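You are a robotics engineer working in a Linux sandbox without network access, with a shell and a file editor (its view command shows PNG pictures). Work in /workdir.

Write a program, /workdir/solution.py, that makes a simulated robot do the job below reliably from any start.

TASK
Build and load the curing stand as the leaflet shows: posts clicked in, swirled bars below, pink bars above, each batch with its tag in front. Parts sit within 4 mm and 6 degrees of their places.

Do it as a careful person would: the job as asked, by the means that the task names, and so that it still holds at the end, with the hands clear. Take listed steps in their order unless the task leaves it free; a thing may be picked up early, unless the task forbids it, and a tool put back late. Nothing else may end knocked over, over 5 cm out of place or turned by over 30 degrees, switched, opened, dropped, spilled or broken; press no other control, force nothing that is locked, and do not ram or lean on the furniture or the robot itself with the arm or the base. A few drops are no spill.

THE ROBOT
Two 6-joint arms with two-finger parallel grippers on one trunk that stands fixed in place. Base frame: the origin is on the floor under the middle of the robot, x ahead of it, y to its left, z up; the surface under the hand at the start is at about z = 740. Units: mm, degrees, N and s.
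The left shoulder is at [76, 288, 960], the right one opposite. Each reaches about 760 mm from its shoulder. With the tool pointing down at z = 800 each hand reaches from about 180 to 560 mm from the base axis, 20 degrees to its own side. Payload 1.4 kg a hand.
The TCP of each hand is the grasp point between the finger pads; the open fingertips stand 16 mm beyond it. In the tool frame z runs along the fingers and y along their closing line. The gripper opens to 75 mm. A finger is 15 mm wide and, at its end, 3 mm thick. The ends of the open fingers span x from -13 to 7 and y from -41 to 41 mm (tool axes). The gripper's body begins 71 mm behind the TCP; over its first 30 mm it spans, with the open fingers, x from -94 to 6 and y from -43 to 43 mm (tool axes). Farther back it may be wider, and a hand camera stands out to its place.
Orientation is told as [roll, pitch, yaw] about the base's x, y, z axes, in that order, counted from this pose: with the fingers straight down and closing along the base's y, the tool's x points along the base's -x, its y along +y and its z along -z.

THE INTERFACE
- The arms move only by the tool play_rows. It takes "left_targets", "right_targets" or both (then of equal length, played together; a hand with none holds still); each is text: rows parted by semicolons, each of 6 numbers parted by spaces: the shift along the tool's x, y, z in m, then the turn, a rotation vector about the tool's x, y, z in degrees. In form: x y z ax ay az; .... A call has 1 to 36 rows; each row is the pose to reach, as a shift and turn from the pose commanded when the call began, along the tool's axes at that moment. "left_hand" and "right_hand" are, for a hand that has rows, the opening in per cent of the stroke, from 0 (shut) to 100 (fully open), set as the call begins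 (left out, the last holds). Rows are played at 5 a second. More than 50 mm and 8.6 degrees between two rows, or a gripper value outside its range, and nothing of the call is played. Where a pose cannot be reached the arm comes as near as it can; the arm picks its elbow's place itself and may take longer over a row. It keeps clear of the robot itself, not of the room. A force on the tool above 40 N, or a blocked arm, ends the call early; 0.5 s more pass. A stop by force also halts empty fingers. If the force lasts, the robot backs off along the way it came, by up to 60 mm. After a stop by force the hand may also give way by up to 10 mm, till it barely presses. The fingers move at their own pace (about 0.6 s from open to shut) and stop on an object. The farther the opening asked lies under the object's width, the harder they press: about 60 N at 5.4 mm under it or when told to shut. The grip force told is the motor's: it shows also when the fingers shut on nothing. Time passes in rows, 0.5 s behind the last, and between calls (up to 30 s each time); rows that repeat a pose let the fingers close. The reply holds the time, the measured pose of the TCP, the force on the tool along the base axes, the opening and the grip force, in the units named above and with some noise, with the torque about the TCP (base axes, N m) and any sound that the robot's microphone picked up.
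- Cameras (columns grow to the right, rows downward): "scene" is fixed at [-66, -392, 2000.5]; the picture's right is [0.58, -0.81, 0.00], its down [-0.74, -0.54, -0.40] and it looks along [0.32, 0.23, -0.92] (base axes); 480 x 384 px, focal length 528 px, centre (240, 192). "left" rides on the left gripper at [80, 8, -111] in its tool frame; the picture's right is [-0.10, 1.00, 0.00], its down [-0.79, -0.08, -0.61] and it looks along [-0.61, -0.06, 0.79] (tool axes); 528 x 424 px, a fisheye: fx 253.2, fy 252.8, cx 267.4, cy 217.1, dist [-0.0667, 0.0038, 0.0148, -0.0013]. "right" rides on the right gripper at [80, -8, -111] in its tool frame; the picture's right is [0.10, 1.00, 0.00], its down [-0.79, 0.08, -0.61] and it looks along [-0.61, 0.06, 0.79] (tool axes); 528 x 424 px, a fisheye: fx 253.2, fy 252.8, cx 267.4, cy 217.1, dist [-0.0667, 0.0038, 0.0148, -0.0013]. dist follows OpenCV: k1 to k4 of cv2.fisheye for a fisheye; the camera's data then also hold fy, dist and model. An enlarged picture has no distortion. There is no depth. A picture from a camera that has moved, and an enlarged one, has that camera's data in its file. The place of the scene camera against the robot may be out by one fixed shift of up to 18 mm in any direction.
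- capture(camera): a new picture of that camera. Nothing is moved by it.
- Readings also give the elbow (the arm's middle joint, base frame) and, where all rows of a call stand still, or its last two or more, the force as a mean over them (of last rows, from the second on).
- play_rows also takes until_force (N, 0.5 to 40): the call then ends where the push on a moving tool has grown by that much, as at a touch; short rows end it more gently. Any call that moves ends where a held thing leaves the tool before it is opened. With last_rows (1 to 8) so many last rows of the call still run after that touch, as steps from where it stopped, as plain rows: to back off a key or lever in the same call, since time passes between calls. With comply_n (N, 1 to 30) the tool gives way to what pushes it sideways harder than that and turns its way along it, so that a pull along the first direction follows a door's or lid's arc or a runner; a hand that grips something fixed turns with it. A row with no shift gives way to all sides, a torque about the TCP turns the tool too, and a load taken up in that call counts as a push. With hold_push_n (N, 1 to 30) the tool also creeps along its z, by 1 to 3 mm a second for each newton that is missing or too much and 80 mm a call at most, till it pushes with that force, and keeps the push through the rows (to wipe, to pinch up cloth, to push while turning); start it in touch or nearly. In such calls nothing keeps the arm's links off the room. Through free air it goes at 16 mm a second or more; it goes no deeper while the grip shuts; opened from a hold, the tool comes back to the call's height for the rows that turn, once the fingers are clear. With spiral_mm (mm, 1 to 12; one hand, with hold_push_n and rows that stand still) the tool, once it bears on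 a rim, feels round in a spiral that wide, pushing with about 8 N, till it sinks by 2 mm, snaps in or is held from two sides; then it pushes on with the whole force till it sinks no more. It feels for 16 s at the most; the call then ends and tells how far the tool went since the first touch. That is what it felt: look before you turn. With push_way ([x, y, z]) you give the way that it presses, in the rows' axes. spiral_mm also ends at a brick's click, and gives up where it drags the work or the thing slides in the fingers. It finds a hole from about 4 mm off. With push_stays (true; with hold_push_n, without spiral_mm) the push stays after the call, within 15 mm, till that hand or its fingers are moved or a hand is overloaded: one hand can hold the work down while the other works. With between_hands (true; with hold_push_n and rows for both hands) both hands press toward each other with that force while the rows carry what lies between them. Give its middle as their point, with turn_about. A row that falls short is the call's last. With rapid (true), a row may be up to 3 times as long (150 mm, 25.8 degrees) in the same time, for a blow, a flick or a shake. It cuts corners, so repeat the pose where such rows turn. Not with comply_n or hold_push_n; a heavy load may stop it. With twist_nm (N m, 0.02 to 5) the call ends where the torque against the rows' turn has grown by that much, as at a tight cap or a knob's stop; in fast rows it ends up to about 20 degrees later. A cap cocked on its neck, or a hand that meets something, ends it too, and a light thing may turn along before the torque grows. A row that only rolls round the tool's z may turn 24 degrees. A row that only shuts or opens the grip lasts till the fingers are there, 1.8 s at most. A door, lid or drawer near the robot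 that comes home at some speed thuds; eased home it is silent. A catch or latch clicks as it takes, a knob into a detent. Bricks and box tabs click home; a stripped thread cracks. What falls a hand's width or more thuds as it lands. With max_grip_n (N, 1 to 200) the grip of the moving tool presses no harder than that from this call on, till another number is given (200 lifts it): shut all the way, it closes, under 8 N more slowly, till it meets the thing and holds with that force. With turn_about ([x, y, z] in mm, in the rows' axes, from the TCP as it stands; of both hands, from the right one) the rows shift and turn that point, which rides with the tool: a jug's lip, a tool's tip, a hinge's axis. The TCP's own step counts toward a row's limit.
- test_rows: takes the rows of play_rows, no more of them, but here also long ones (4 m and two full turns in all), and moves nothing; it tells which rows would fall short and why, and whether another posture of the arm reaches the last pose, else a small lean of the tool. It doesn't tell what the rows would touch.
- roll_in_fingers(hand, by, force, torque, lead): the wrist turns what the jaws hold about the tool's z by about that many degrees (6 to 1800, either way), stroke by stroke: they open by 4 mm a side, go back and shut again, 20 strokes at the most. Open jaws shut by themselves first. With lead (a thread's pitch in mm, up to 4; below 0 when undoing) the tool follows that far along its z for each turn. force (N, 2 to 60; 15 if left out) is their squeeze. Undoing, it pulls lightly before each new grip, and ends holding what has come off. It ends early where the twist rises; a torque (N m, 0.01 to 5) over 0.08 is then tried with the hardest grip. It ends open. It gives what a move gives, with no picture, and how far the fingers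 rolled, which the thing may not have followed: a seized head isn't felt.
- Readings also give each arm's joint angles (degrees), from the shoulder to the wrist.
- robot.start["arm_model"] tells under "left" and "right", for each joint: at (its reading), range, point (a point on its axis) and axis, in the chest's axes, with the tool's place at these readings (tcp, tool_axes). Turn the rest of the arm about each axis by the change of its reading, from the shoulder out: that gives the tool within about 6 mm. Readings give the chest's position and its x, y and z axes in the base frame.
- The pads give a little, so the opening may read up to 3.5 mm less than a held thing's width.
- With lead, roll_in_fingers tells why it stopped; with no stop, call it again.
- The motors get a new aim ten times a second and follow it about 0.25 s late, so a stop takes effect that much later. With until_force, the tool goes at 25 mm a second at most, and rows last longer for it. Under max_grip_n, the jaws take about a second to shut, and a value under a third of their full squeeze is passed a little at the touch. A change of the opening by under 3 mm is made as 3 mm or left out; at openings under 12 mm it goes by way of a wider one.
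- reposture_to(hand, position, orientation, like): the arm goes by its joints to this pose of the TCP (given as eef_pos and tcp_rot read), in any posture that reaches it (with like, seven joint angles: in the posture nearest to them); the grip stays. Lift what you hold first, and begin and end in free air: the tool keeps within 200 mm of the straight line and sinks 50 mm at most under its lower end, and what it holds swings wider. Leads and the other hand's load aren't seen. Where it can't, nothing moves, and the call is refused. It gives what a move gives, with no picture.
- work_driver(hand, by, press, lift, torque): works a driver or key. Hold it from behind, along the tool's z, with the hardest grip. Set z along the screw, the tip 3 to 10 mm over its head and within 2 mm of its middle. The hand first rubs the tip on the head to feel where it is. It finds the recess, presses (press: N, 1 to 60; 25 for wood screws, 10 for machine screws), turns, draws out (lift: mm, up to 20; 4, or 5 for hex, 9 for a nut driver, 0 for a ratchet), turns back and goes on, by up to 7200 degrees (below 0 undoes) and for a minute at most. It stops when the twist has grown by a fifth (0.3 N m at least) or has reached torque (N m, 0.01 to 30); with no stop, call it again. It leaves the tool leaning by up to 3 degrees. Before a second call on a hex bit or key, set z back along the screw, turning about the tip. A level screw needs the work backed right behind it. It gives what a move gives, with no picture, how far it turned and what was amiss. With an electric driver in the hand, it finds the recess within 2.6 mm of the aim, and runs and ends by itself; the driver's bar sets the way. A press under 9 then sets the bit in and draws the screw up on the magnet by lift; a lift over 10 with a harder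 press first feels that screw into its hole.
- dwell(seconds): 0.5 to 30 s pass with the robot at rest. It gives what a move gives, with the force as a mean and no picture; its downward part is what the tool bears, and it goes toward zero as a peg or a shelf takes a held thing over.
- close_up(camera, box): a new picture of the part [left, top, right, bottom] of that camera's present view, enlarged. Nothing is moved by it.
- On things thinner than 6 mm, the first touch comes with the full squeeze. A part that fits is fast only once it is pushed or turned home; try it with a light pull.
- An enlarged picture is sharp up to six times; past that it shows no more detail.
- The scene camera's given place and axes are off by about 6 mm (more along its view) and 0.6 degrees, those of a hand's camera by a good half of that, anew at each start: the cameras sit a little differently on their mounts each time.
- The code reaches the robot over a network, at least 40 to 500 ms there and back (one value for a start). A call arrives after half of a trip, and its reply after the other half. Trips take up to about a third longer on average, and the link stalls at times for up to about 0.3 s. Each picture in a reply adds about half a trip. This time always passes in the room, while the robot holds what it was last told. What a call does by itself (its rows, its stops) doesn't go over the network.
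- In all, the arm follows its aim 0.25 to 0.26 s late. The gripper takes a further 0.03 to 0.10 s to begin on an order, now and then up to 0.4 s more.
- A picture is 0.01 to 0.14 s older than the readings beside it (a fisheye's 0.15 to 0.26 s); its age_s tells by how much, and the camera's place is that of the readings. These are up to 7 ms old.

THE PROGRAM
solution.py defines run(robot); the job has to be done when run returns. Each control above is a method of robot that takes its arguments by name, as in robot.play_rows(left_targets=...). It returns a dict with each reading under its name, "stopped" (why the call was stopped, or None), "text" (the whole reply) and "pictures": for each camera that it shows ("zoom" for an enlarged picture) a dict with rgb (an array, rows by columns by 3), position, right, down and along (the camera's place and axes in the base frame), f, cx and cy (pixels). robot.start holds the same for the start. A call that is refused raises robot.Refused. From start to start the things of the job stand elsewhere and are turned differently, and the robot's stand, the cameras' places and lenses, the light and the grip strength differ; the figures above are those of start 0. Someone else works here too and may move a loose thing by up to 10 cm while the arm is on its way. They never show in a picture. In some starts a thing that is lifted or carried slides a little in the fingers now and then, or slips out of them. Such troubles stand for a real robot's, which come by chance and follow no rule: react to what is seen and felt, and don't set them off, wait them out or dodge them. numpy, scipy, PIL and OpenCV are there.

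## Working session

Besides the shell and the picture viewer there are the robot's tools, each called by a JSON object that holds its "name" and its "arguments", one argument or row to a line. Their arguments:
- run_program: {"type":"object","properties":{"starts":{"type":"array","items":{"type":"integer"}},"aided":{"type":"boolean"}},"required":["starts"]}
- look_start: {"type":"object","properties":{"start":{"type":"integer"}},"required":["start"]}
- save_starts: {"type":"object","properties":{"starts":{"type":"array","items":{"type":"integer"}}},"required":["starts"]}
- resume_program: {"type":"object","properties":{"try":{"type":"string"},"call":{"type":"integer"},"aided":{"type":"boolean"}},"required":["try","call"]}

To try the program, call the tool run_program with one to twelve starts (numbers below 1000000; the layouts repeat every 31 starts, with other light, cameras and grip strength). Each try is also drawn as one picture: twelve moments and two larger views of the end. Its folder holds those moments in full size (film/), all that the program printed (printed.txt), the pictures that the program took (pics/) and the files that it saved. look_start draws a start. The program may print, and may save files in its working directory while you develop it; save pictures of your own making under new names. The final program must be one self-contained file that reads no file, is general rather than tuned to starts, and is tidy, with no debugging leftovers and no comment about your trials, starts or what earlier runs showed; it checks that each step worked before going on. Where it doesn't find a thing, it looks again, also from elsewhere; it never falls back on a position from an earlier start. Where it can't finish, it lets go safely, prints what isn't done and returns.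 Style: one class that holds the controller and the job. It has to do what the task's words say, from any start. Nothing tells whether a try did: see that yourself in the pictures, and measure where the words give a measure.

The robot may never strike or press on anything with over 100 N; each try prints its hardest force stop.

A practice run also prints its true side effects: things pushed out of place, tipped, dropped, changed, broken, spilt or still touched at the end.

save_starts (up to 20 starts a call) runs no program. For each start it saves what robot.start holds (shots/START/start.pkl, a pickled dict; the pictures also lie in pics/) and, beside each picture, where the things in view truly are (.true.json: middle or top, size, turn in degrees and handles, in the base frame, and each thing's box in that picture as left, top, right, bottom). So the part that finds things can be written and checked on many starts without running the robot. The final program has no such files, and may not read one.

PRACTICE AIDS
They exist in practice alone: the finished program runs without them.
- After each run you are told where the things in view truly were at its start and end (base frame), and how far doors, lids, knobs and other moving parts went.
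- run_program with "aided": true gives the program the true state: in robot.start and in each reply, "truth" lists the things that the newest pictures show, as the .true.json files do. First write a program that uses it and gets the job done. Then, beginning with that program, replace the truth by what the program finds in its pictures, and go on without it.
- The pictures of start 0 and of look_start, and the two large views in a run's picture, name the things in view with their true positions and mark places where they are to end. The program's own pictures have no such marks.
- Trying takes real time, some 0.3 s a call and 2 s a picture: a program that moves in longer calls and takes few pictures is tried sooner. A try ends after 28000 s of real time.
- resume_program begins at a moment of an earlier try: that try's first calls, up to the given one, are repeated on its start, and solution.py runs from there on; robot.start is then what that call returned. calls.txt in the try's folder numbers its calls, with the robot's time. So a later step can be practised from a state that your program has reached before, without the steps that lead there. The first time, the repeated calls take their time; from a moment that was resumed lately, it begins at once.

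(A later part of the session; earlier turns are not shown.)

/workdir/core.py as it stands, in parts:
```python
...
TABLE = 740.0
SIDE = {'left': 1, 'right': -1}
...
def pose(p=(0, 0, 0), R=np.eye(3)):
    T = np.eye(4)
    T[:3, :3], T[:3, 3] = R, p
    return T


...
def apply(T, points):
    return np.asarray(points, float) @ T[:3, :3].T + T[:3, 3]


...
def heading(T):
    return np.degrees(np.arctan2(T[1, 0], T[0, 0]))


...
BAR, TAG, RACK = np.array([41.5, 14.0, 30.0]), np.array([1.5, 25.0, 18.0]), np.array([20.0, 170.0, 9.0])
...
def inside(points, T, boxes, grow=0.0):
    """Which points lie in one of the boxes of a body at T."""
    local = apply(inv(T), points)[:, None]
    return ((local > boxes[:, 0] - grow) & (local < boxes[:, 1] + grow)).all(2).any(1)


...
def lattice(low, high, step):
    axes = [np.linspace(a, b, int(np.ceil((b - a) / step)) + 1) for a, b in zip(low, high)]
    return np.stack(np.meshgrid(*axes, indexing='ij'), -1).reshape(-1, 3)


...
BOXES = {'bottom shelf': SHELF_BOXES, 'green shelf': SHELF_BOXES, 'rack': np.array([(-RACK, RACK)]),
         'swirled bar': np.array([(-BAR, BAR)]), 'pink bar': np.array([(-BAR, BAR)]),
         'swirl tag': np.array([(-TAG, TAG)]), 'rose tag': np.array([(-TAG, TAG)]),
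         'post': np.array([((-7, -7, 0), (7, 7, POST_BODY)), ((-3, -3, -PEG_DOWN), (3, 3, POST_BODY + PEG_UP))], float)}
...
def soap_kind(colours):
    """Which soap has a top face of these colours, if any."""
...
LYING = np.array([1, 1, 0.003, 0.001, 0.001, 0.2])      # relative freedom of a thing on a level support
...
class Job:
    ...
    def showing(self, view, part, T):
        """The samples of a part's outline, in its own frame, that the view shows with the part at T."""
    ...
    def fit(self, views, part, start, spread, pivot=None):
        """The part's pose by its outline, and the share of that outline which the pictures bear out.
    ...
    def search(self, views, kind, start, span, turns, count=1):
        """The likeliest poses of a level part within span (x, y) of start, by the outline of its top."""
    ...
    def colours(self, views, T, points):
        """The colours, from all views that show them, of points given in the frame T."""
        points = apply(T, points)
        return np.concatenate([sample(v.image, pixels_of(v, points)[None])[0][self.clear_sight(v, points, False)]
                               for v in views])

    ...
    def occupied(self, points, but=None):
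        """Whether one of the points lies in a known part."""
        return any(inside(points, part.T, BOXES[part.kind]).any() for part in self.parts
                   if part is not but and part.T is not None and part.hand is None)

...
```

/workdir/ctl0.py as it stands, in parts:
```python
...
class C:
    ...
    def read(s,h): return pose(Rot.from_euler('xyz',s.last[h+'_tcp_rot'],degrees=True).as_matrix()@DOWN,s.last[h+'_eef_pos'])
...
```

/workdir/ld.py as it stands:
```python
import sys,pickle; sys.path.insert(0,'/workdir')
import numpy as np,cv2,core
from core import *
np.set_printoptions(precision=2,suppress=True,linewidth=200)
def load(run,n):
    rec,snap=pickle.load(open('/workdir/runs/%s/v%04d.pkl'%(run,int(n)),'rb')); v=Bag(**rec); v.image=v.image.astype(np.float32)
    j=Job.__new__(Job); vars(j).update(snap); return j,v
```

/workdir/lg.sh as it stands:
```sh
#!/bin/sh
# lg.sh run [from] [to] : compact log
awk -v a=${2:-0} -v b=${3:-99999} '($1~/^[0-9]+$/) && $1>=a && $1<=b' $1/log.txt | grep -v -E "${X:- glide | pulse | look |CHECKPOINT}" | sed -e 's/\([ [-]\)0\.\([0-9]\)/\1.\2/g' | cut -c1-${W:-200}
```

```bash
cd /workdir && cat > tsv.py <<'EOF'
from ld import *
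import glob,re,time
from multiprocessing import Pool
def survey(run):
    L=open('/workdir/runs/%s/log.txt'%run).read().split('\n'); out=[]
    allv=sorted(int(f[-8:-4]) for f in glob.glob('/workdir/runs/%s/v0*.pkl'%run))
    for kind,hand in (('swirled bar','left'),('pink bar','right')):
        rows=[l for l in L if ' bar '+kind in l and int(l.split()[0])<45]
        if not rows: continue
        real=np.array([[float(x) for x in re.search(r'\[(.*?)\]',l)[1].split()] for l in rows])
        n=int(rows[0].split()[0]); vs=[k for k in allv if k<=n][-3:]
        views=[v for v in (load(run,k)[1] for k in vs) if v.hand==hand]; j=load(run,vs[-1])[0]
        for p in j.parts:
            if p.kind==kind: p.T=None
        start = pose((410, j.bottom.T[1, 3] + 250 * SIDE[hand], TABLE + BAR[2]))
        half=BAR; body, top = lattice((8 - half).clip(None, 0), (half - 8).clip(0), 12), lattice((-35, -9, 30), (35, 9, 30), 6)
        def looks_like(T):
            votes = [soap_kind(j.colours([view], T, top)) for view in views]
            return max(filter(None, votes), key=votes.count, default=None)
        for rank,T in enumerate(j.search(views, kind, start, (270,150), np.arange(-90, 90, 6), 100)):
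            if not j.occupied(apply(T, body)) and looks_like(T):
                part=Bag(kind=looks_like(T), stripes=None)
                T, s = j.fit(views, part, T, 2.5*LYING*[1,1,1,1,1,5])
                if s>0.5 and looks_like(T)==kind:
                    own=[(j.fit([v],part,T,np.array([0.7,0.7,0.3,0.1,0.1,0.3]))[1],len(j.showing(v,part,T))) for v in views]
                    o=np.average([a for a,b in own],weights=[b+1e-6 for a,b in own])
                    out.append((run,kind,len(views),rank,np.linalg.norm(real-T[:2,3],axis=1).min(),s,o,T))
    return out
if __name__=='__main__':
    runs=[d.split('/')[-1] for p in ('049','045') for d in sorted(glob.glob('/workdir/runs/%s_*'%p))]
    with Pool(2) as p: R=sum(p.map(survey,runs),[])
    pickle.dump(R,open('/workdir/sv.pkl','wb'))
EOF
time OMP_NUM_THREADS=1 python3 tsv.py; cat > tsv2.py <<'EOF'
from ld import *
R=pickle.load(open('/workdir/sv.pkl','rb'))
from itertools import groupby
for key,g in groupby(R,key=lambda r:r[:3]):
    g=sorted(g,key=lambda r:-(r[5]+r[6])); keep=[]
    for r in g:
        if not any(inside(apply(r[7],lattice(3-BAR,BAR-3,12)),k[7],BOXES[r[1]]).any() for k in keep): keep.append(r)
    print(key[0],key[1][:2],key[2],' '.join('%s%02d/%02d'%('' if r[4]<5 else '?',min(r[5]*100,99),min(r[6]*100,99)) for r in keep))
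EOF
python3 tsv2.py
```

```text
049_start133 sw 2 94/94 91/91 90/90 89/88 87/88 86/85 ?58/58 ?51/51
049_start133 pi 3 99/99 97/97 95/97 95/96 93/94 90/90
049_start134 sw 2 89/95 86/92 85/92 87/86 81/92 77/82 ?57/57 ?55/55
049_start134 pi 3 99/99 97/97 97/97 96/96 96/96 92/92
049_start136 sw 2 91/95 92/94 87/88 87/87 82/82 ?58/61 ?57/57 ?56/57
049_start136 pi 3 95/96 89/90 86/87 80/80
049_start137 sw 2 97/97 96/97 97/96 92/93 89/88 85/85 ?63/62 ?54/58 ?53/52
049_start137 pi 3 94/99 93/99 93/99 90/95 79/92 82/85
049_start138 sw 2 97/98 94/94 93/94 91/91 91/92 90/90 ?67/70 ?51/51
049_start138 pi 3 97/99 87/98 85/91 76/96 75/93 73/91
049_start139 sw 3 86/94 88/90 74/86 ?76/81 ?72/84 68/85 ?52/53
049_start140 sw 2 96/97 94/94 92/93 91/90 81/83 80/80 ?59/60 ?54/54 ?50/50
049_start140 pi 3 89/91 80/98 84/93 85/93 80/95 77/90
049_start142 sw 2 97/98 96/97 95/96 95/95 92/96 92/93 ?63/64 ?58/59 ?58/57
049_start142 pi 3 99/99 97/99 92/93 92/92 83/90 80/80
049_start41 sw 2 94/96 89/94 90/92 88/92 85/87 ?54/55
049_start41 pi 3 99/99 96/97 95/96 95/96 94/94 90/90
049_start42 sw 2 95/95 94/95 94/94 93/93 88/89 84/85 ?61/61 ?51/52
049_start42 pi 3 97/98 96/96 90/98 93/93 89/90 89/89
049_start48 sw 2 94/95 95/94 92/92 89/89 87/86 86/86 ?58/59
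049_start48 pi 3 92/92 92/92 86/88 86/86 85/86 83/85
049_start79 sw 2 92/93 90/91 88/89 86/86 84/84 83/84 ?83/84
049_start79 pi 3 99/99 98/97 94/94 92/91 91/91 89/89
045_start16 sw 2 97/97 95/94 94/94 90/91 88/87 84/84 ?60/60 ?51/52
045_start16 pi 3 89/98 88/94 89/92 85/94 87/92 81/90
045_start41 sw 2 94/97 86/93 84/94 85/92 84/86 ?55/54
045_start41 pi 3 99/99 97/97 95/97 96/96 95/95 89/90
045_start42 sw 2 96/95 95/96 94/94 94/94 89/88 84/85 ?59/57 ?52/54
045_start42 pi 3 98/98 96/96 88/97 91/93 89/90 88/89
045_start43 sw 2 96/97 94/94 92/93 92/93 92/91 87/88 ?60/64 ?61/61 ?56/57
045_start43 pi 3 96/97 94/95 92/93 91/93 91/93 89/88
045_start44 sw 2 97/97 95/96 95/96 94/95 89/90 88/88 ?62/63 ?59/61
045_start44 pi 3 91/97 89/99 91/96 89/93 84/86 73/91
045_start45 sw 2 91/91 89/90 87/88 85/87 79/79
045_start45 pi 3 98/99 86/99 80/96 76/99 81/90 75/93
045_start46 sw 2 97/99 96/97 94/95 91/95 90/95 87/92 ?58/62 ?56/59 ?51/52
045_start46 pi 3 99/99 99/99 98/97 90/89 89/89 88/87
045_start47 sw 2 95/96 94/94 92/92 88/88 83/83 82/82 ?61/61 ?52/52
045_start47 pi 3 94/95 87/95 91/91 88/92 81/98 82/89
045_start48 sw 2 96/95 95/94 92/92 89/88 87/86 87/86 ?51/51
045_start48 pi 3 92/92 91/92 86/86 ?84/88 ?85/86 83/85
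045_start49 sw 2 95/95 94/94 92/93 91/93 91/91 90/91 ?55/55 ?54/54
045_start49 pi 3 99/99 98/98 91/91 89/91 87/91 77/76
045_start50 sw 2 92/94 90/95 88/92 83/95 84/89 86/84
045_start50 pi 3 99/99 99/99 95/99 91/91 89/89 85/85
045_start79 sw 2 92/91 89/90 89/89 85/84 83/83 82/83
045_start79 pi 3 99/99 98/97 94/93 92/91 91/91 89/89
real	1m57.130s
user	3m43.890s
sys	0m2.167s
```

```bash
cd /workdir && python3 - <<'EOF'
from ld import *
R=pickle.load(open('/workdir/sv.pkl','rb'))
for r in R:
    if r[0]=='049_start79' and 'sw' in r[1] and r[6]>0.7: print(r[3],'%.1f %.2f %.2f'%r[4:7],r[7][:2,3],heading(r[7]))
EOF
grep -E " bar sw|TROUBLE|SHORT|renew|BLOCK| plan " runs/049_start79/log.txt | cut -c1-170
```

```text
0 0.3 0.92 0.94 [457.89 279.27] -90.32782753755883
3 6.4 0.76 0.79 [457.99 285.73] -89.86468636082753
5 0.1 0.88 0.89 [547.88 278.85] 57.872759716619434
7 0.5 0.91 0.91 [384.   284.14] -72.39950001663969
8 0.8 0.84 0.84 [184.08 282.28] -78.99313697761315
10 0.4 0.92 0.94 [457.87 279.15] -90.34941114088055
35 36.3 0.76 0.76 [215.66 263.58] 16.642418962182987
36 0.6 0.86 0.87 [324.03 280.99] -93.84162092980058
42 0.7 0.84 0.84 [266.39 270.42] -81.0587994645258
61 0.8 0.84 0.85 [184.04 282.39] -79.05482311498636
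64 155.5 0.84 0.84 [459.98 123.82] 5.147820990719368
76 0.2 0.88 0.89 [547.82 278.77] 57.8708749216736
12 33 bar swirled bar 0.91 [458.2 279.3] -90.41
12 33 bar swirled bar 0.88 [548.0 278.8] 57.72
12 33 bar swirled bar 0.88 [384.5 284.3] -72.46
12 33 bar swirled bar 0.85 [267.1 270.6] -81.22
12 33 bar swirled bar 0.83 [184.8 282.7] -79.90
12 33 bar swirled bar 0.82 [324.6 281.1] -93.90
25 72 plan swirled bar 9 left turn 0 0 tilt 35.00 lean 0 at [0.00 0.00 13.0] open 48 spare 8 [10.0 11.0] J3 145.70
69 163 plan swirled bar 7 left turn 0 0 tilt 28.00 lean 0 at [0.00 0.00 13.0] open 41 spare 8 [6.5 6.3] J3 127.64
111 235 plan swirled bar 10 left turn 0 0 tilt 20.00 lean 0 at [0.00 0.00 13.0] open 52 spare 8 [12.0 19.4] J3 118.58
136 284 plan swirled bar 12 left turn 0 0 tilt 10.00 lean 0 at [0.00 0.00 13.0] open 52 spare 8 [12.0 18.8] J3 92.77
162 334 plan swirled bar 11 left turn 0 0 tilt 10.00 lean 0 at [0.00 0.00 13.0] open 52 spare 8 [12.0 20.0] J3 54.69
197 398 plan swirled bar 8 left turn 180 0 tilt 20.00 lean 17 at [0.00 0.00 22.0] open 44 spare 2 [5.3 20.0] J3 141.88
208 430 TROUBLE the fingers have no good hold of the swirled bar
217 463 plan swirled bar 8 left turn 0 0 tilt 0.00 lean -14 at [0.00 0.00 13.0] open 48 spare 8 [5.4 20.0] J3 143.47
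244 528 plan swirl tag 19 left turn 0 0 tilt 20.00 lean -6 at [0.00 0.00 13.0] open 60 spare 8 [3.8 3.0] J3 64.69
470 805 TROUBLE the swirl tag does not go in
711 1080 TROUBLE the swirl tag does not go in
831 1221 plan rose tag 20 right turn 0 0 tilt 30.00 lean 0 at [0.00 -15.0 13.0] open 23 spare 8 [10.0 5.6] J3 49.55
865 1289 plan post 6 left turn -20.27 -19.01 tilt 29.00 lean 0 at [0.00 0.00 68.0] open 36 spare 8 [7.1 7.4] J3 63.17
903 1368 plan post 3 right turn 27.75 17.58 tilt 29.00 lean 0 at [0.00 0.00 68.0] open 40 spare 8 [8.1 6.8] J3 55.52
948 1453 plan post 5 left turn -25.17 -23.00 tilt 29.00 lean 0 at [0.00 0.00 68.0] open 36 spare 8 [6.9 7.5] J3 52.26
978 1521 plan post 4 right turn 32.03 21.35 tilt 36.00 lean 0 at [0.00 0.00 68.0] open 40 spare 8 [8.0 20.0] J3 58.89
1021 1610 plan green shelf 1 left turn 0 0 tilt 5.00 lean 0 at [0.00 48.0 14.0] open 26 spare 2 [5.0 4.1] J3 119.29
1046 1664 plan pink bar 13 left turn 0 0 tilt 35.00 lean 0 at [0.00 0.00 13.0] open 44 spare 8 [8.0 8.9] J3 54.19
1076 1723 plan pink bar 15 left turn 0 0 tilt 35.00 lean 7 at [0.00 0.00 13.0] open 48 spare 8 [7.3 9.0] J3 51.14
1100 1772 plan pink bar 18 right turn 0 0 tilt 28.00 lean 0 at [0.00 0.00 13.0] open 48 spare 8 [10.0 10.7] J3 112.87
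1135 1844 plan pink bar 16 right turn 180 0 tilt 20.00 lean 0 at [0.00 0.00 13.0] open 52 spare 8 [11.9 17.0] J3 100.99
1163 1901 plan pink bar 17 right turn 0 0 tilt 10.00 lean 7 at [0.00 0.00 13.0] open 52 spare 8 [9.4 20.0] J3 82.59
1195 1963 plan pink bar 14 right turn 0 0 tilt 0.00 lean 21 at [31.0 0.00 22.0] open 41 spare 2 [3.7 20.0] J3 139.66
1204 1992 TROUBLE the fingers have no good hold of the pink bar
1214 2022 plan pink bar 14 right turn 0 0 tilt 10.00 lean 14 at [0.00 0.00 13.0] open 48 spare 2.50 [5.3 20.0] J3 146.71
1244 2084 plan rose tag 20 right turn 0 0 tilt 20.00 lean 0 at [0.00 0.00 13.0] open 74 spare 8 [12.0 19.5] J3 125.62
```

```bash
cd /workdir && grep -E "TROUBLE|SHORT|renew|BLOCK| plan " runs/049_start134/log.txt | cut -c1-170; sh lg.sh runs/049_start134 190 260 | cut -c1-170
```

```text
23 62 plan swirled bar 7 right turn 180 0 tilt 20.00 lean 0 at [0.00 0.00 13.0] open 38 spare 8 [5.0 4.2] J3 49.03
26 76 plan swirled bar 7 right turn 180 0 tilt 20.00 lean 0 at [0.00 0.00 13.0] open 38 spare 8 [5.0 4.1] J3 46.51
61 124 plan swirled bar 12 right turn 0 0 tilt 28.00 lean 14 at [0.00 0.00 13.0] open 48 spare 8 [5.3 20.0] J3 62.54
88 167 plan swirled bar 11 left turn 0 0 tilt 20.00 lean 0 at [0.00 0.00 13.0] open 52 spare 8 [12.0 20.0] J3 131.92
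126 234 plan swirled bar 10 left turn 0 0 tilt 10.00 lean 0 at [0.00 0.00 13.0] open 48 spare 8 [10.0 9.1] J3 105.55
153 278 plan swirled bar 8 left turn 0 0 tilt 10.00 lean 0 at [0.00 0.00 13.0] open 48 spare 8 [10.0 11.3] J3 92.04
175 316 plan swirled bar 9 left turn 0 0 tilt 10.00 lean 0 at [0.00 0.00 13.0] open 52 spare 8 [11.9 20.0] J3 69.22
328 500 TROUBLE the swirled bar does not go in
476 661 TROUBLE the swirled bar does not go in
627 825 TROUBLE the swirled bar does not go in
796 1011 TROUBLE the swirled bar does not go in
945 1174 TROUBLE the swirled bar does not go in
1116 1363 TROUBLE the swirled bar does not go in
1257 1518 TROUBLE the swirled bar does not go in
1463 1751 TROUBLE the swirled bar does not go in
194 354 trim left 6.2x* 3.0z* 1.2y* 2.0y 2.3y 2.0y 1.3y .6x [-.19 .10 .45 -.76 .23 .21] st [.15 -.19 .09 .07 .14 .09]
195 354 grip swirled bar [-.08 .14 .12 -.14 -.02 .11] .94
195 354 miss [1.93 2.75 .40 1.04 -.44 .04]
198 358 trim left 3.9y* 2.4x* 1.1z* .6z [.25 -.86 1.53 .03 -.18 -.02] st [.10 -.05 .15 -.03 .08 .09]
199 358 grip swirled bar [.04 .04 -.07 .04 .01 .16] .93
199 358 miss [-.36 -.69 -2.00 -.09 .22 -.28]
201 360 grip swirled bar [.03 .03 .06 .05 -.31 .08] .92
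201 360 in [2.38 -1.21 1.94 .14 -.50 .29] seen [2.84 -1.29 3.0 .07 -.55 .34] [-4.3 2.70 4.3]
203 363 grip swirled bar [.00 .04 .00 .02 -.01 .04] .92
203 363 in [2.67 -.88 1.94 .16 -.51 .33] seen [2.89 -1.34 3.1 .14 -.60 .41] [-5.6 2.80 3.2]
205 365 grip swirled bar [-.01 .01 .01 .01 -.00 .03] .92
205 365 in [2.87 -.76 2.15 .18 -.52 .46] seen [3.0 -1.34 3.0 .13 -.57 .42] [-5.5 3.4 3.2]
207 367 grip swirled bar [-.00 .03 -.01 -.03 .02 .03] .93
207 367 miss [1.32 -.55 .45 -.27 .30 -.46]
210 371 trim left 1.5x 1.7x 1.7x .8x [-1.32 .39 -1.30 .08 -.20 -.08] st [.10 -.05 .15 -.09 .05 .04]
211 371 grip swirled bar [.00 -.02 .00 .01 -.01 -.01] .94
211 371 miss [.91 .16 .36 -.14 .27 .14]
213 373 grip swirled bar [-.01 .04 .02 .03 -.06 .00] .93
213 373 in [3.0 -1.75 1.34 .03 -.55 -.20] seen [3.6 -2.01 2.94 -.02 -.56 -.16] [-6.6 3.7 3.5]
215 376 grip swirled bar [.02 -.04 -.01 .02 -.04 .01] .93
215 376 in [3.2 -1.78 1.33 .05 -.59 -.19] seen [3.7 -2.07 2.93 .01 -.60 -.14] [-8.6 5.8 3.9]
217 378 grip swirled bar [-.01 .03 -.00 .03 .02 .03] .95
217 378 in [3.2 -2.06 1.43 .08 -.47 -.15] seen [3.9 -2.12 2.97 .07 -.54 -.10] [-6.7 3.2 3.9]
219 380 grip swirled bar [.02 .00 -.03 .02 .01 .01] .94
219 380 miss [-3.6 .25 .71 -.33 .26 .08]
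221 383 trim left 4.0x* 1.7x .7z [-.77 .90 -1.74 .05 .35 -.14] st [.10 -.03 .05 -.02 -.05 .12]
222 383 grip swirled bar [-.02 .02 .08 .06 -.07 -.01] .92
222 383 miss [.56 -.29 .97 -.12 -.26 .15]
224 385 grip swirled bar [.02 -.07 -.04 .01 -.00 -.08] .89
224 385 in [-2.38 1.31 -6.1 .59 .68 -.19] seen [-2.30 .85 -5.0 .64 .56 -.20] [-5.3 2.00 .90]
225 387 down [-1.98 1.00 2.35 .50 .68 -.00] [2.10 -2.70 5.3]
226 389 down [-1.86 .71 1.94 .50 .58 -.10] [-.60 .10 8.0]
227 389 grip swirled bar [.05 -.04 -.06 -.04 -.01 .01] .89
227 389 seen [-1.67 .41 3.8 .52 .46 -.15]
229 391 grip swirled bar [-.03 .03 .01 -.02 .04 .06] .93
229 391 miss [8.8 -2.79 -2.58 -.75 -.95 .09]
234 398 trim left 9.8x* 4.3y* 1.9x 1.5x 1.8y .5z [-.29 -.14 -1.19 .23 -.24 .02] st [.16 -.18 -.15 .16 -.18 .19]
235 398 grip swirled bar [-.03 .09 .04 -.02 .08 .06] .94
235 398 miss [-.23 .29 .31 -.11 .18 .06]
237 400 grip swirled bar [.01 .04 -.00 .03 -.00 .04] .93
237 400 in [5.9 -1.97 1.52 -.11 -.39 -.09] seen [6.7 -2.12 3.1 -.08 -.49 -.03] [-4.3 3.3 4.1]
239 403 grip swirled bar [.01 .01 -.02 .05 -.00 .01] .95
239 403 in [6.0 -1.97 1.50 -.06 -.39 -.08] seen [6.8 -2.13 3.0 -.05 -.48 -.02] [-8.0 5.3 2.00]
241 405 grip swirled bar [-.01 .02 .02 .01 -.01 .02] .95
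241 405 in [6.2 -1.95 1.52 -.05 -.41 -.06] seen [6.9 -2.12 3.0 -.04 -.48 .00] [-3.8 2.20 3.9]
243 407 grip swirled bar [-.01 -.02 .03 .01 -.02 -.01] .93
243 407 miss [-8.5 .10 -.54 -.16 .36 -.01]
245 410 trim left 9.5x* 4.3x* .4z [.07 .24 -1.01 -.02 .14 -.13] st [.18 -.28 -.20 .07 -.19 .21]
246 410 grip swirled bar [-.01 .05 .04 .01 -.04 .09] .94
246 410 miss [-.40 -.22 .14 -.04 -.13 -.02]
248 412 grip swirled bar [.03 -.12 -.05 .01 .02 -.10] .89
248 412 in [-3.6 .21 -6.1 .51 .44 -.03] seen [-2.71 .56 -5.0 .61 .36 -.02] [-6.6 4.1 .60]
249 414 down [-3.0 .95 2.03 .41 .54 -.15] [-3.9 .70 4.9]
250 416 down [-2.50 1.05 1.61 .40 .45 -.15] [1.30 -2.10 7.7]
251 416 grip swirled bar [.01 -.06 -.02 -.04 -.01 -.10] .90
251 416 seen [-2.24 .46 3.7 .45 .34 -.30]
253 418 grip swirled bar [-.01 .04 .04 -.10 -.02 -.01] .92
253 418 miss [8.0 -3.4 -1.81 -.86 -1.21 .34]
```

```bash
cd /workdir && X=' pulse ' sh lg.sh runs/049_start134 175 193 | cut -c1-170; echo; grep -E "TROUBLE|SHORT|renew|BLOCK| plan " runs/049_start136/log.txt | cut -c1-170 | tail -14
```

```text
175 316 look left [403.8 5.3 834.4] jump [-.54 -.73 -.63 -.02 -.02 -.06] b0.99 g1.00 r0.95
175 316 result swirled bar [.53 -1.16 .37 .55 -.22 .06] .88
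175 316 plan swirled bar 9 left turn 0 0 tilt 10.00 lean 0 at [.00 .00 13.0] open 52 spare 8 [11.9 20.0] J3 69.22
175 316 CHECKPOINT swirled_bar
177 327 glide left [.50 .41 -2.30 .05 .28 .12] q [-9.6 47.8 69.2 60.0 10.4 86.6] [-.00 -.53 .42 -.17 -.04 -.05] [-1.00 -1.00 1.00 -1.00 1.00 1.00]
178 327 look left [512.0 211.4 829.1] jump [.59 -.61 2.17 -.29 .08 .08] s0.92
178 327 follow swirled bar 9 [-.30 .40 -.11 .17 .00 -.58] .91
178 327 trim left .9x [1.53 -.59 .01 -.42 .35 .74] st [.15 -.01 -.16 -.03 -.09 .09]
179 330 glide left [-.85 .66 1.38 -.09 -.39 .03] q [-9.5 51.6 72.7 53.0 10.4 86.6] [-.05 .68 -.97 .71 -.03 .01] [.00 1.00 1.00 -1.00 .00 .00]
179 330 trim left .7z [.69 .07 1.36 -.51 -.04 .77] st [.15 -.01 -.16 -.03 -.09 .09]
179 330 at grasp [.69 .03 1.33 -.48 -.04 .79]
180 333 closed 27.60 27.20
181 333 look left [509.7 212.1 784.1] jump [-.03 .05 -.25 .06 .01 -.02] 
183 335 look left [509.7 212.1 784.1] jump [-.00 .00 -.01 .00 .00 -.00] 
184 335 foot 5.52 .40
185 337 glide left [1.10 -.31 3.5 -.10 -.31 .21] q [-9.7 49.3 72.4 55.2 10.7 86.0] [.05 .26 .31 -.25 .05 -.24] [-1.00 -1.00 -1.00 1.00 1.00 -1.00]
186 345 glide left [-1.56 -1.12 2.20 -.38 .08 -.15] q [-34.8 41.5 85.6 42.1 5.9 32.8] [.15 .43 -.34 -.02 .29 .05] [-1.00 1.00 1.00 -1.00 -1.00 -1.00]
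187 345 look left [403.6 54.2 812.8] jump [.41 1.77 -.05 .35 -.19 .19] b1.00 g1.00
187 345 grip swirled bar [-.01 .25 .01 -.07 .00 -.05] .90
187 345 miss [5.6 -4.2 -8.3 .08 .19 -.05]

58 123 plan swirled bar 11 right turn 180 0 tilt 20.00 lean 0 at [0.00 0.00 13.0] open 52 spare 8 [12.0 20.0] J3 49.24
89 171 plan swirled bar 12 left turn 0 0 tilt 20.00 lean 0 at [0.00 0.00 13.0] open 52 spare 8 [12.0 11.0] J3 112.82
119 225 plan swirled bar 9 left turn 0 0 tilt 10.00 lean 0 at [0.00 0.00 13.0] open 52 spare 8 [12.0 13.2] J3 87.75
149 273 plan swirled bar 7 left turn 0 0 tilt 10.00 lean 0 at [0.00 0.00 13.0] open 52 spare 8 [12.0 20.0] J3 61.84
182 324 plan swirled bar 10 left turn 180 0 tilt 35.00 lean -14 at [0.00 0.00 13.0] open 44 spare 2.50 [3.6 20.0] J3 146.11
211 372 plan swirl tag 19 left turn 0 0 tilt 20.00 lean -6 at [0.00 0.00 13.0] open 60 spare 8 [3.7 3.0] J3 71.71
544 696 TROUBLE the swirl tag does not go in
781 907 TROUBLE the swirl tag does not go in
1085 1189 TROUBLE the swirl tag does not go in
1341 1427 TROUBLE the swirl tag does not go in
1657 1729 TROUBLE the swirl tag does not go in
1890 1935 TROUBLE the swirl tag does not go in
2127 2151 TROUBLE the swirl tag does not go in
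2349 2353 TROUBLE the swirl tag does not go in
```

```bash
cd /workdir && cat > tfoot.py <<'EOF'
import glob,re,numpy as np
rows=[];pk=[]
for f in sorted(glob.glob('runs/04[2459]_*/log.txt')):
    foot=None; kind=None; first=True; tries=0
    for l in open(f):
        w=l.split()
        if len(w)<3: continue
        if w[2]=='plan': kind=w[3]+' '+w[4]; foot=None; first=True; tries=0
        if w[2]=='foot': foot=float(w[3]); sh=float(w[4])
        if w[2]=='miss': pass
        if w[2]=='in': tries+=1
        if w[2]=='seen' and first and 'bar' in kind:
            v=[float(x) for x in re.search(r'\[(.*?)\]',l)[1].split()]; first=False
            if foot is not None: rows.append((foot,sh,v[2],v[0],tries))
            elif 'pink' in kind: pk.append((v[2],v[0],tries))
R=np.array(rows); P=np.array(pk); print(len(R),len(P))
for a,b in ((-9,-1),(-1,0),(0,1),(1,2),(2,3),(3,4),(4,9)):
    m=(R[:,0]>=a)&(R[:,0]<b); 
    if m.any(): print(a,b,m.sum(),'seen z %.2f sd %.2f  x %.2f sd %.2f tries %.1f'%(R[m,2].mean(),R[m,2].std(),R[m,3].mean(),R[m,3].std(),R[m,4].mean()))
print('swirl z pct',np.percentile(R[:,2],[0,1,5,50,95,99,100]),'pink',np.percentile(P[:,0],[0,1,5,50,95,99,100]))
print('tries',np.percentile(R[:,4],[50,75,90,95,99,100]),np.percentile(P[:,2],[50,75,90,95,99,100]))
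EOF
python3 tfoot.py; sh lg.sh runs/049_start136 211 300 | grep -v " grip \| trim " | cut -c1-170
```

```text
246 159
-9 -1 7 seen z 0.00 sd 0.69  x 0.02 sd 1.42 tries 1.1
-1 0 23 seen z -0.06 sd 0.56  x 0.59 sd 1.23 tries 1.1
0 1 75 seen z 0.25 sd 0.63  x 0.42 sd 1.00 tries 1.7
1 2 81 seen z 0.57 sd 0.71  x 0.24 sd 1.21 tries 1.4
2 3 42 seen z 0.69 sd 0.65  x 0.31 sd 1.12 tries 1.2
3 4 11 seen z 0.84 sd 0.60  x 0.16 sd 1.19 tries 2.1
4 9 7 seen z 1.32 sd 1.21  x -0.43 sd 0.97 tries 2.0
swirl z pct [-1.54   -1.2315 -0.805   0.49    1.6375  2.2885  3.8   ] pink [-0.4    -0.3642 -0.171   0.11    2.153   3.126   3.6   ]
tries [ 1.    1.    2.    3.    9.75 19.  ] [ 1.    1.    2.    3.    7.52 12.  ]
211 372 result swirled bar [-.92 .00 -.41 .31 .08 .28] .93
211 372 plan swirl tag 19 left turn 0 0 tilt 20.00 lean -6 at [.00 .00 13.0] open 60 spare 8 [3.7 3.0] J3 71.71
213 378 follow swirl tag 19 [.00 -.04 .04 -.02 .19 -.48] .88
216 380 follow swirl tag 19 [.05 -.27 .07 .01 .34 -.67] .87
216 380 poise [-.81 -.33 -.88 .18 -.42 .50]
219 386 at grasp [.57 .04 -.07 -.04 -.11 .25]
220 388 closed 50.40 13.10
224 397 close [-.13 .21 .64 .84 .54 -.49] [.04 .29 .07] .94
224 397 miss [-.96 -3.0 -2.30 -2.26 -.32 .39]
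233 406 close [-.05 .20 .45 .59 .17 -.26] [.22 .35 .09] .94
233 406 miss [.78 1.76 -.27 .25 .39 .37]
239 412 close [.06 .12 .19 .43 -.23 -.12] [.15 .21 .06] .95
239 412 miss [-.04 .21 -.29 -.20 .53 .15]
242 414 close [.04 .07 .04 .00 -.19 .07] [-.09 .36 -.79] .96
242 414 in [-.30 .14 -1.75 .85 .86 -.13] seen [-.16 -.15 -.86 .72 .94 -.12] [-3.7 4.5 4.3]
245 416 close [.13 .18 .16 .35 -.56 -.01] [.11 .05 .27] .98
245 416 miss [1.01 -.28 2.19 -.63 .74 .03]
257 429 close [.13 .18 .21 .41 -.53 -.07] [.08 .19 -.07] .98
257 429 miss [.00 .05 .70 .63 -.44 .00]
260 432 close [.03 .18 -.00 -.22 -.17 .24] [-.44 .41 -1.52] .99
260 432 in [.01 .23 -1.69 -2.23 1.30 .32] seen [.42 -.18 -.23 -2.30 1.24 .36] [-6.6 8.1 3.3]
263 434 close [.11 .11 .13 .27 -.51 -.02] [.19 .18 .21] 1.00
263 434 miss [-.81 .44 .54 2.54 .21 -.38]
272 443 close [.08 .07 .10 .22 -.38 -.06] [.07 .08 -.01] 1.00
272 443 miss [-.88 -.17 -3.0 .53 .12 .01]
275 444 close [.07 .13 .15 .24 -.31 -.03] [.04 .06 .02] 1.00
275 444 miss [-.90 -.17 -1.45 .50 .12 .03]
294 465 close [.13 .13 .16 .29 -.58 -.04] [.13 .26 .07] .99
294 465 miss [.45 .57 .22 .56 -.41 .18]
299 470 close [.13 .14 .23 .33 -.60 -.07] [.29 .24 -.06] 1.00
299 470 miss [.46 .55 .08 .63 -.31 .17]
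```

```bash
cd /workdir && sh lg.sh runs/049_start136 300 1100 | grep -E " (in|down|seen) " | cut -c1-130 | head -50; cat zc.py; python3 zc.py 110 2 049_start136:239,242,257,260 >/dev/null; ls v | tail -3
```

```text
314 484 in [-.63 -.17 -1.30 -.87 1.19 -.63] seen [-.22 -.42 -.14 -.97 1.23 -.61] [-5.7 7.5 4.3]
337 506 in [1.66 .42 -.07 .04 .47 .34] seen [1.41 -.56 1.18 -.05 .43 .34] [-4.7 6.8 4.0]
355 521 in [-.15 .61 -2.11 .28 1.68 .11] seen [-.21 -.05 -.62 .19 1.67 .12] [-4.6 6.6 3.3]
366 530 in [.34 -.01 -.47 .19 -.18 .33] seen [.60 -.34 .81 .09 -.16 .34] [-3.9 6.0 4.2]
409 569 in [.43 .38 -2.21 .17 1.68 -.06] seen [.06 -.78 -.91 .14 1.70 -.11] [-5.2 6.4 3.2]
440 598 in [.81 -.63 -.60 .37 -.27 .11] seen [.80 -1.41 .91 .31 -.34 .15] [-4.4 6.5 4.3]
458 615 in [-.54 .88 -1.78 .30 1.87 -.03] seen [-.40 .07 -.55 .23 1.85 -.03] [-2.90 3.2 3.8]
511 667 in [.48 .13 -.42 .27 -.11 .08] seen [1.05 -.06 .75 .21 -.18 .10] [-3.2 4.9 4.5]
531 684 in [.03 .10 -1.66 .09 2.10 .17] seen [-.19 -.36 -.71 -.01 2.07 .22] [-1.10 2.00 3.5]
543 694 in [-.21 -.44 -1.64 -.39 1.48 -.03] seen [-.20 -.61 -.37 -.50 1.53 -.06] [-4.2 4.6 2.80]
600 752 in [.39 -.07 -.17 -.11 -.14 .08] seen [1.17 -.26 1.05 -.16 -.17 .11] [-4.0 4.1 4.1]
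615 764 in [-.27 .13 -2.25 -.53 2.45 -.35] seen [.29 -.19 -1.00 -.59 2.44 -.30] [-4.4 5.7 3.4]
623 769 in [-.85 .33 -2.32 -.40 1.72 -.55] seen [-.55 -.47 -.28 -.53 1.71 -.49] [-1.70 2.30 5.3]
633 777 in [1.19 -.04 -.02 -.17 -.03 .01] seen [1.29 -.38 1.36 -.30 -.03 .06] [-2.20 3.7 3.7]
643 785 in [-1.33 .06 -1.57 .72 1.40 -.16] seen [-.71 .08 -.39 .58 1.38 -.07] [-4.5 6.5 2.70]
664 801 in [.51 .20 -.25 .45 -.61 -.05] seen [.67 -.36 .87 .34 -.64 -.05] [-4.6 6.5 3.6]
680 816 in [-.03 .46 -2.39 .31 1.65 -.38] seen [.12 -.05 -1.07 .21 1.61 -.39] [-3.2 3.1 3.3]
701 835 in [.67 -.19 -.40 .04 -.79 .08] seen [.86 -.92 .95 .01 -.84 .07] [-3.9 8.0 4.3]
723 854 in [-.37 .79 -1.82 -.18 1.86 -.43] seen [-.43 .38 -.64 -.24 1.79 -.47] [-3.6 3.7 2.70]
739 867 in [.44 .58 -.33 -.77 -.30 -.46] seen [.51 -.22 .77 -.83 -.31 -.46] [-4.5 6.2 4.2]
748 874 in [-.37 .42 -1.94 -.77 1.58 -.19] seen [-.34 -.21 -.73 -.86 1.59 -.17] [-5.3 6.5 4.1]
780 905 in [.34 .03 -.32 -.30 .54 .13] seen [.20 -.69 1.17 -.39 .50 .08] [-3.4 2.20 3.6]
803 927 in [-.46 -.14 -2.24 .92 .80 -.22] seen [-.16 -.29 -.84 .86 .78 -.25] [-6.1 9.6 2.00]
835 957 in [1.16 -.32 -.13 .06 -.18 -.40] seen [1.01 -.93 1.14 .02 -.20 -.43] [-5.4 7.1 3.7]
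850 970 in [-.29 .29 -1.97 .20 1.89 .01] seen [-.45 -.21 -.49 .05 1.92 .02] [-4.2 5.4 3.5]
892 1009 in [.98 .51 -.59 .29 .56 -.15] seen [1.18 .01 .79 .16 .60 -.13] [-3.8 5.1 4.1]
904 1019 in [-.31 .21 -1.92 1.33 .62 -.14] seen [.15 -.14 -.93 1.21 .64 -.10] [-5.9 10.0 2.20]
941 1053 in [.16 1.00 -.43 .51 .83 -.20] seen [.55 -.11 1.06 .43 .81 -.21] [-6.4 9.4 2.60]
964 1074 in [-.16 .19 -2.34 .20 2.02 -.33] seen [.50 .05 -1.04 .15 2.03 -.25] [-4.6 8.7 2.30]
977 1084 in [.67 -.00 -.39 -1.33 .38 .31] seen [.67 -.84 .89 -1.40 .40 .28] [-5.5 7.2 3.4]
990 1093 in [-.24 .88 -1.90 1.01 .45 -.46] seen [-.14 .30 -.64 .90 .39 -.45] [-7.3 10.5 3.7]
999 1100 in [.69 .50 .06 .33 -.80 .10] seen [.95 -.04 1.42 .22 -.85 .11] [-6.3 10.1 3.2]
1014 1113 in [.26 .49 -2.05 1.60 1.52 -.11] seen [.15 -.07 -.74 1.49 1.52 -.03] [-4.4 4.8 2.40]
1084 1187 in [.47 -.12 -.41 .34 .66 -.15] seen [.63 -.74 .91 .24 .68 -.11] [-7.5 9.4 2.80]
"""zc.py HALF SCALE run:n,n ... -> v/m.jpg : crops of zoom pictures round the held part's foot, with overlay dots"""
import sys,pickle; sys.path.insert(0,'/workdir')
import numpy as np,cv2,core
from core import *
half,sc=int(sys.argv[1]),float(sys.argv[2]); tiles=[]
for a in sys.argv[3:]:
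    run,ns=a.split(':')
    for n in ns.split(','):
        rec,snap=pickle.load(open('runs/%s/v%04d.pkl'%(run,int(n)),'rb')); v=Bag(**rec); v.image=v.image.astype(np.float32)
        j=Job.__new__(Job); vars(j).update(snap); part=j.held(v.hand); T=rec['partT']
        base=j.bottom if part.kind!='rose tag' else j.green
        u=pixels_of(v,apply(T,(0,0,-STYLES[part.kind].foot+3))); x0,y0=(u-half).astype(int)
        im=cv2.warpAffine(rec['image'][:,:,::-1].copy(),np.float32([[sc,0,-x0*sc+(sc-1)/2],[0,sc,-y0*sc+(sc-1)/2]]),(int(2*half*sc),)*2,flags=cv2.INTER_CUBIC)
        raw=im.copy()
        for p,X,c in ((part,T,(255,255,0)),(base,rec['under'],(0,255,0))):
            rows=j.showing(v,p,X)
            for q in pixels_of(v,apply(X,rows[:,:3])):
                x,y=((q-(x0,y0)+.5)*sc).astype(int)
                if 0<x<len(im)-1 and 0<y<len(im)-1: im[y-1:y+1,x-1:x+1]=c
        cv2.putText(im,n,(4,16),0,.5,(0,255,255),1); tiles.append(im)
c=max(1,1500//len(tiles[0])); c=min(c,len(tiles))
while len(tiles)%c: tiles.append(0*tiles[0])
cv2.imwrite('v/m.jpg',np.vstack([np.hstack(tiles[i:i+c]) for i in range(0,len(tiles),c)]),[1,92])
t3.png
t4.png
t5.png
```

```bash
cd /workdir && python3 zc.py 125 3 049_start136:239,242,337,355
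```

```text
(no output)
```

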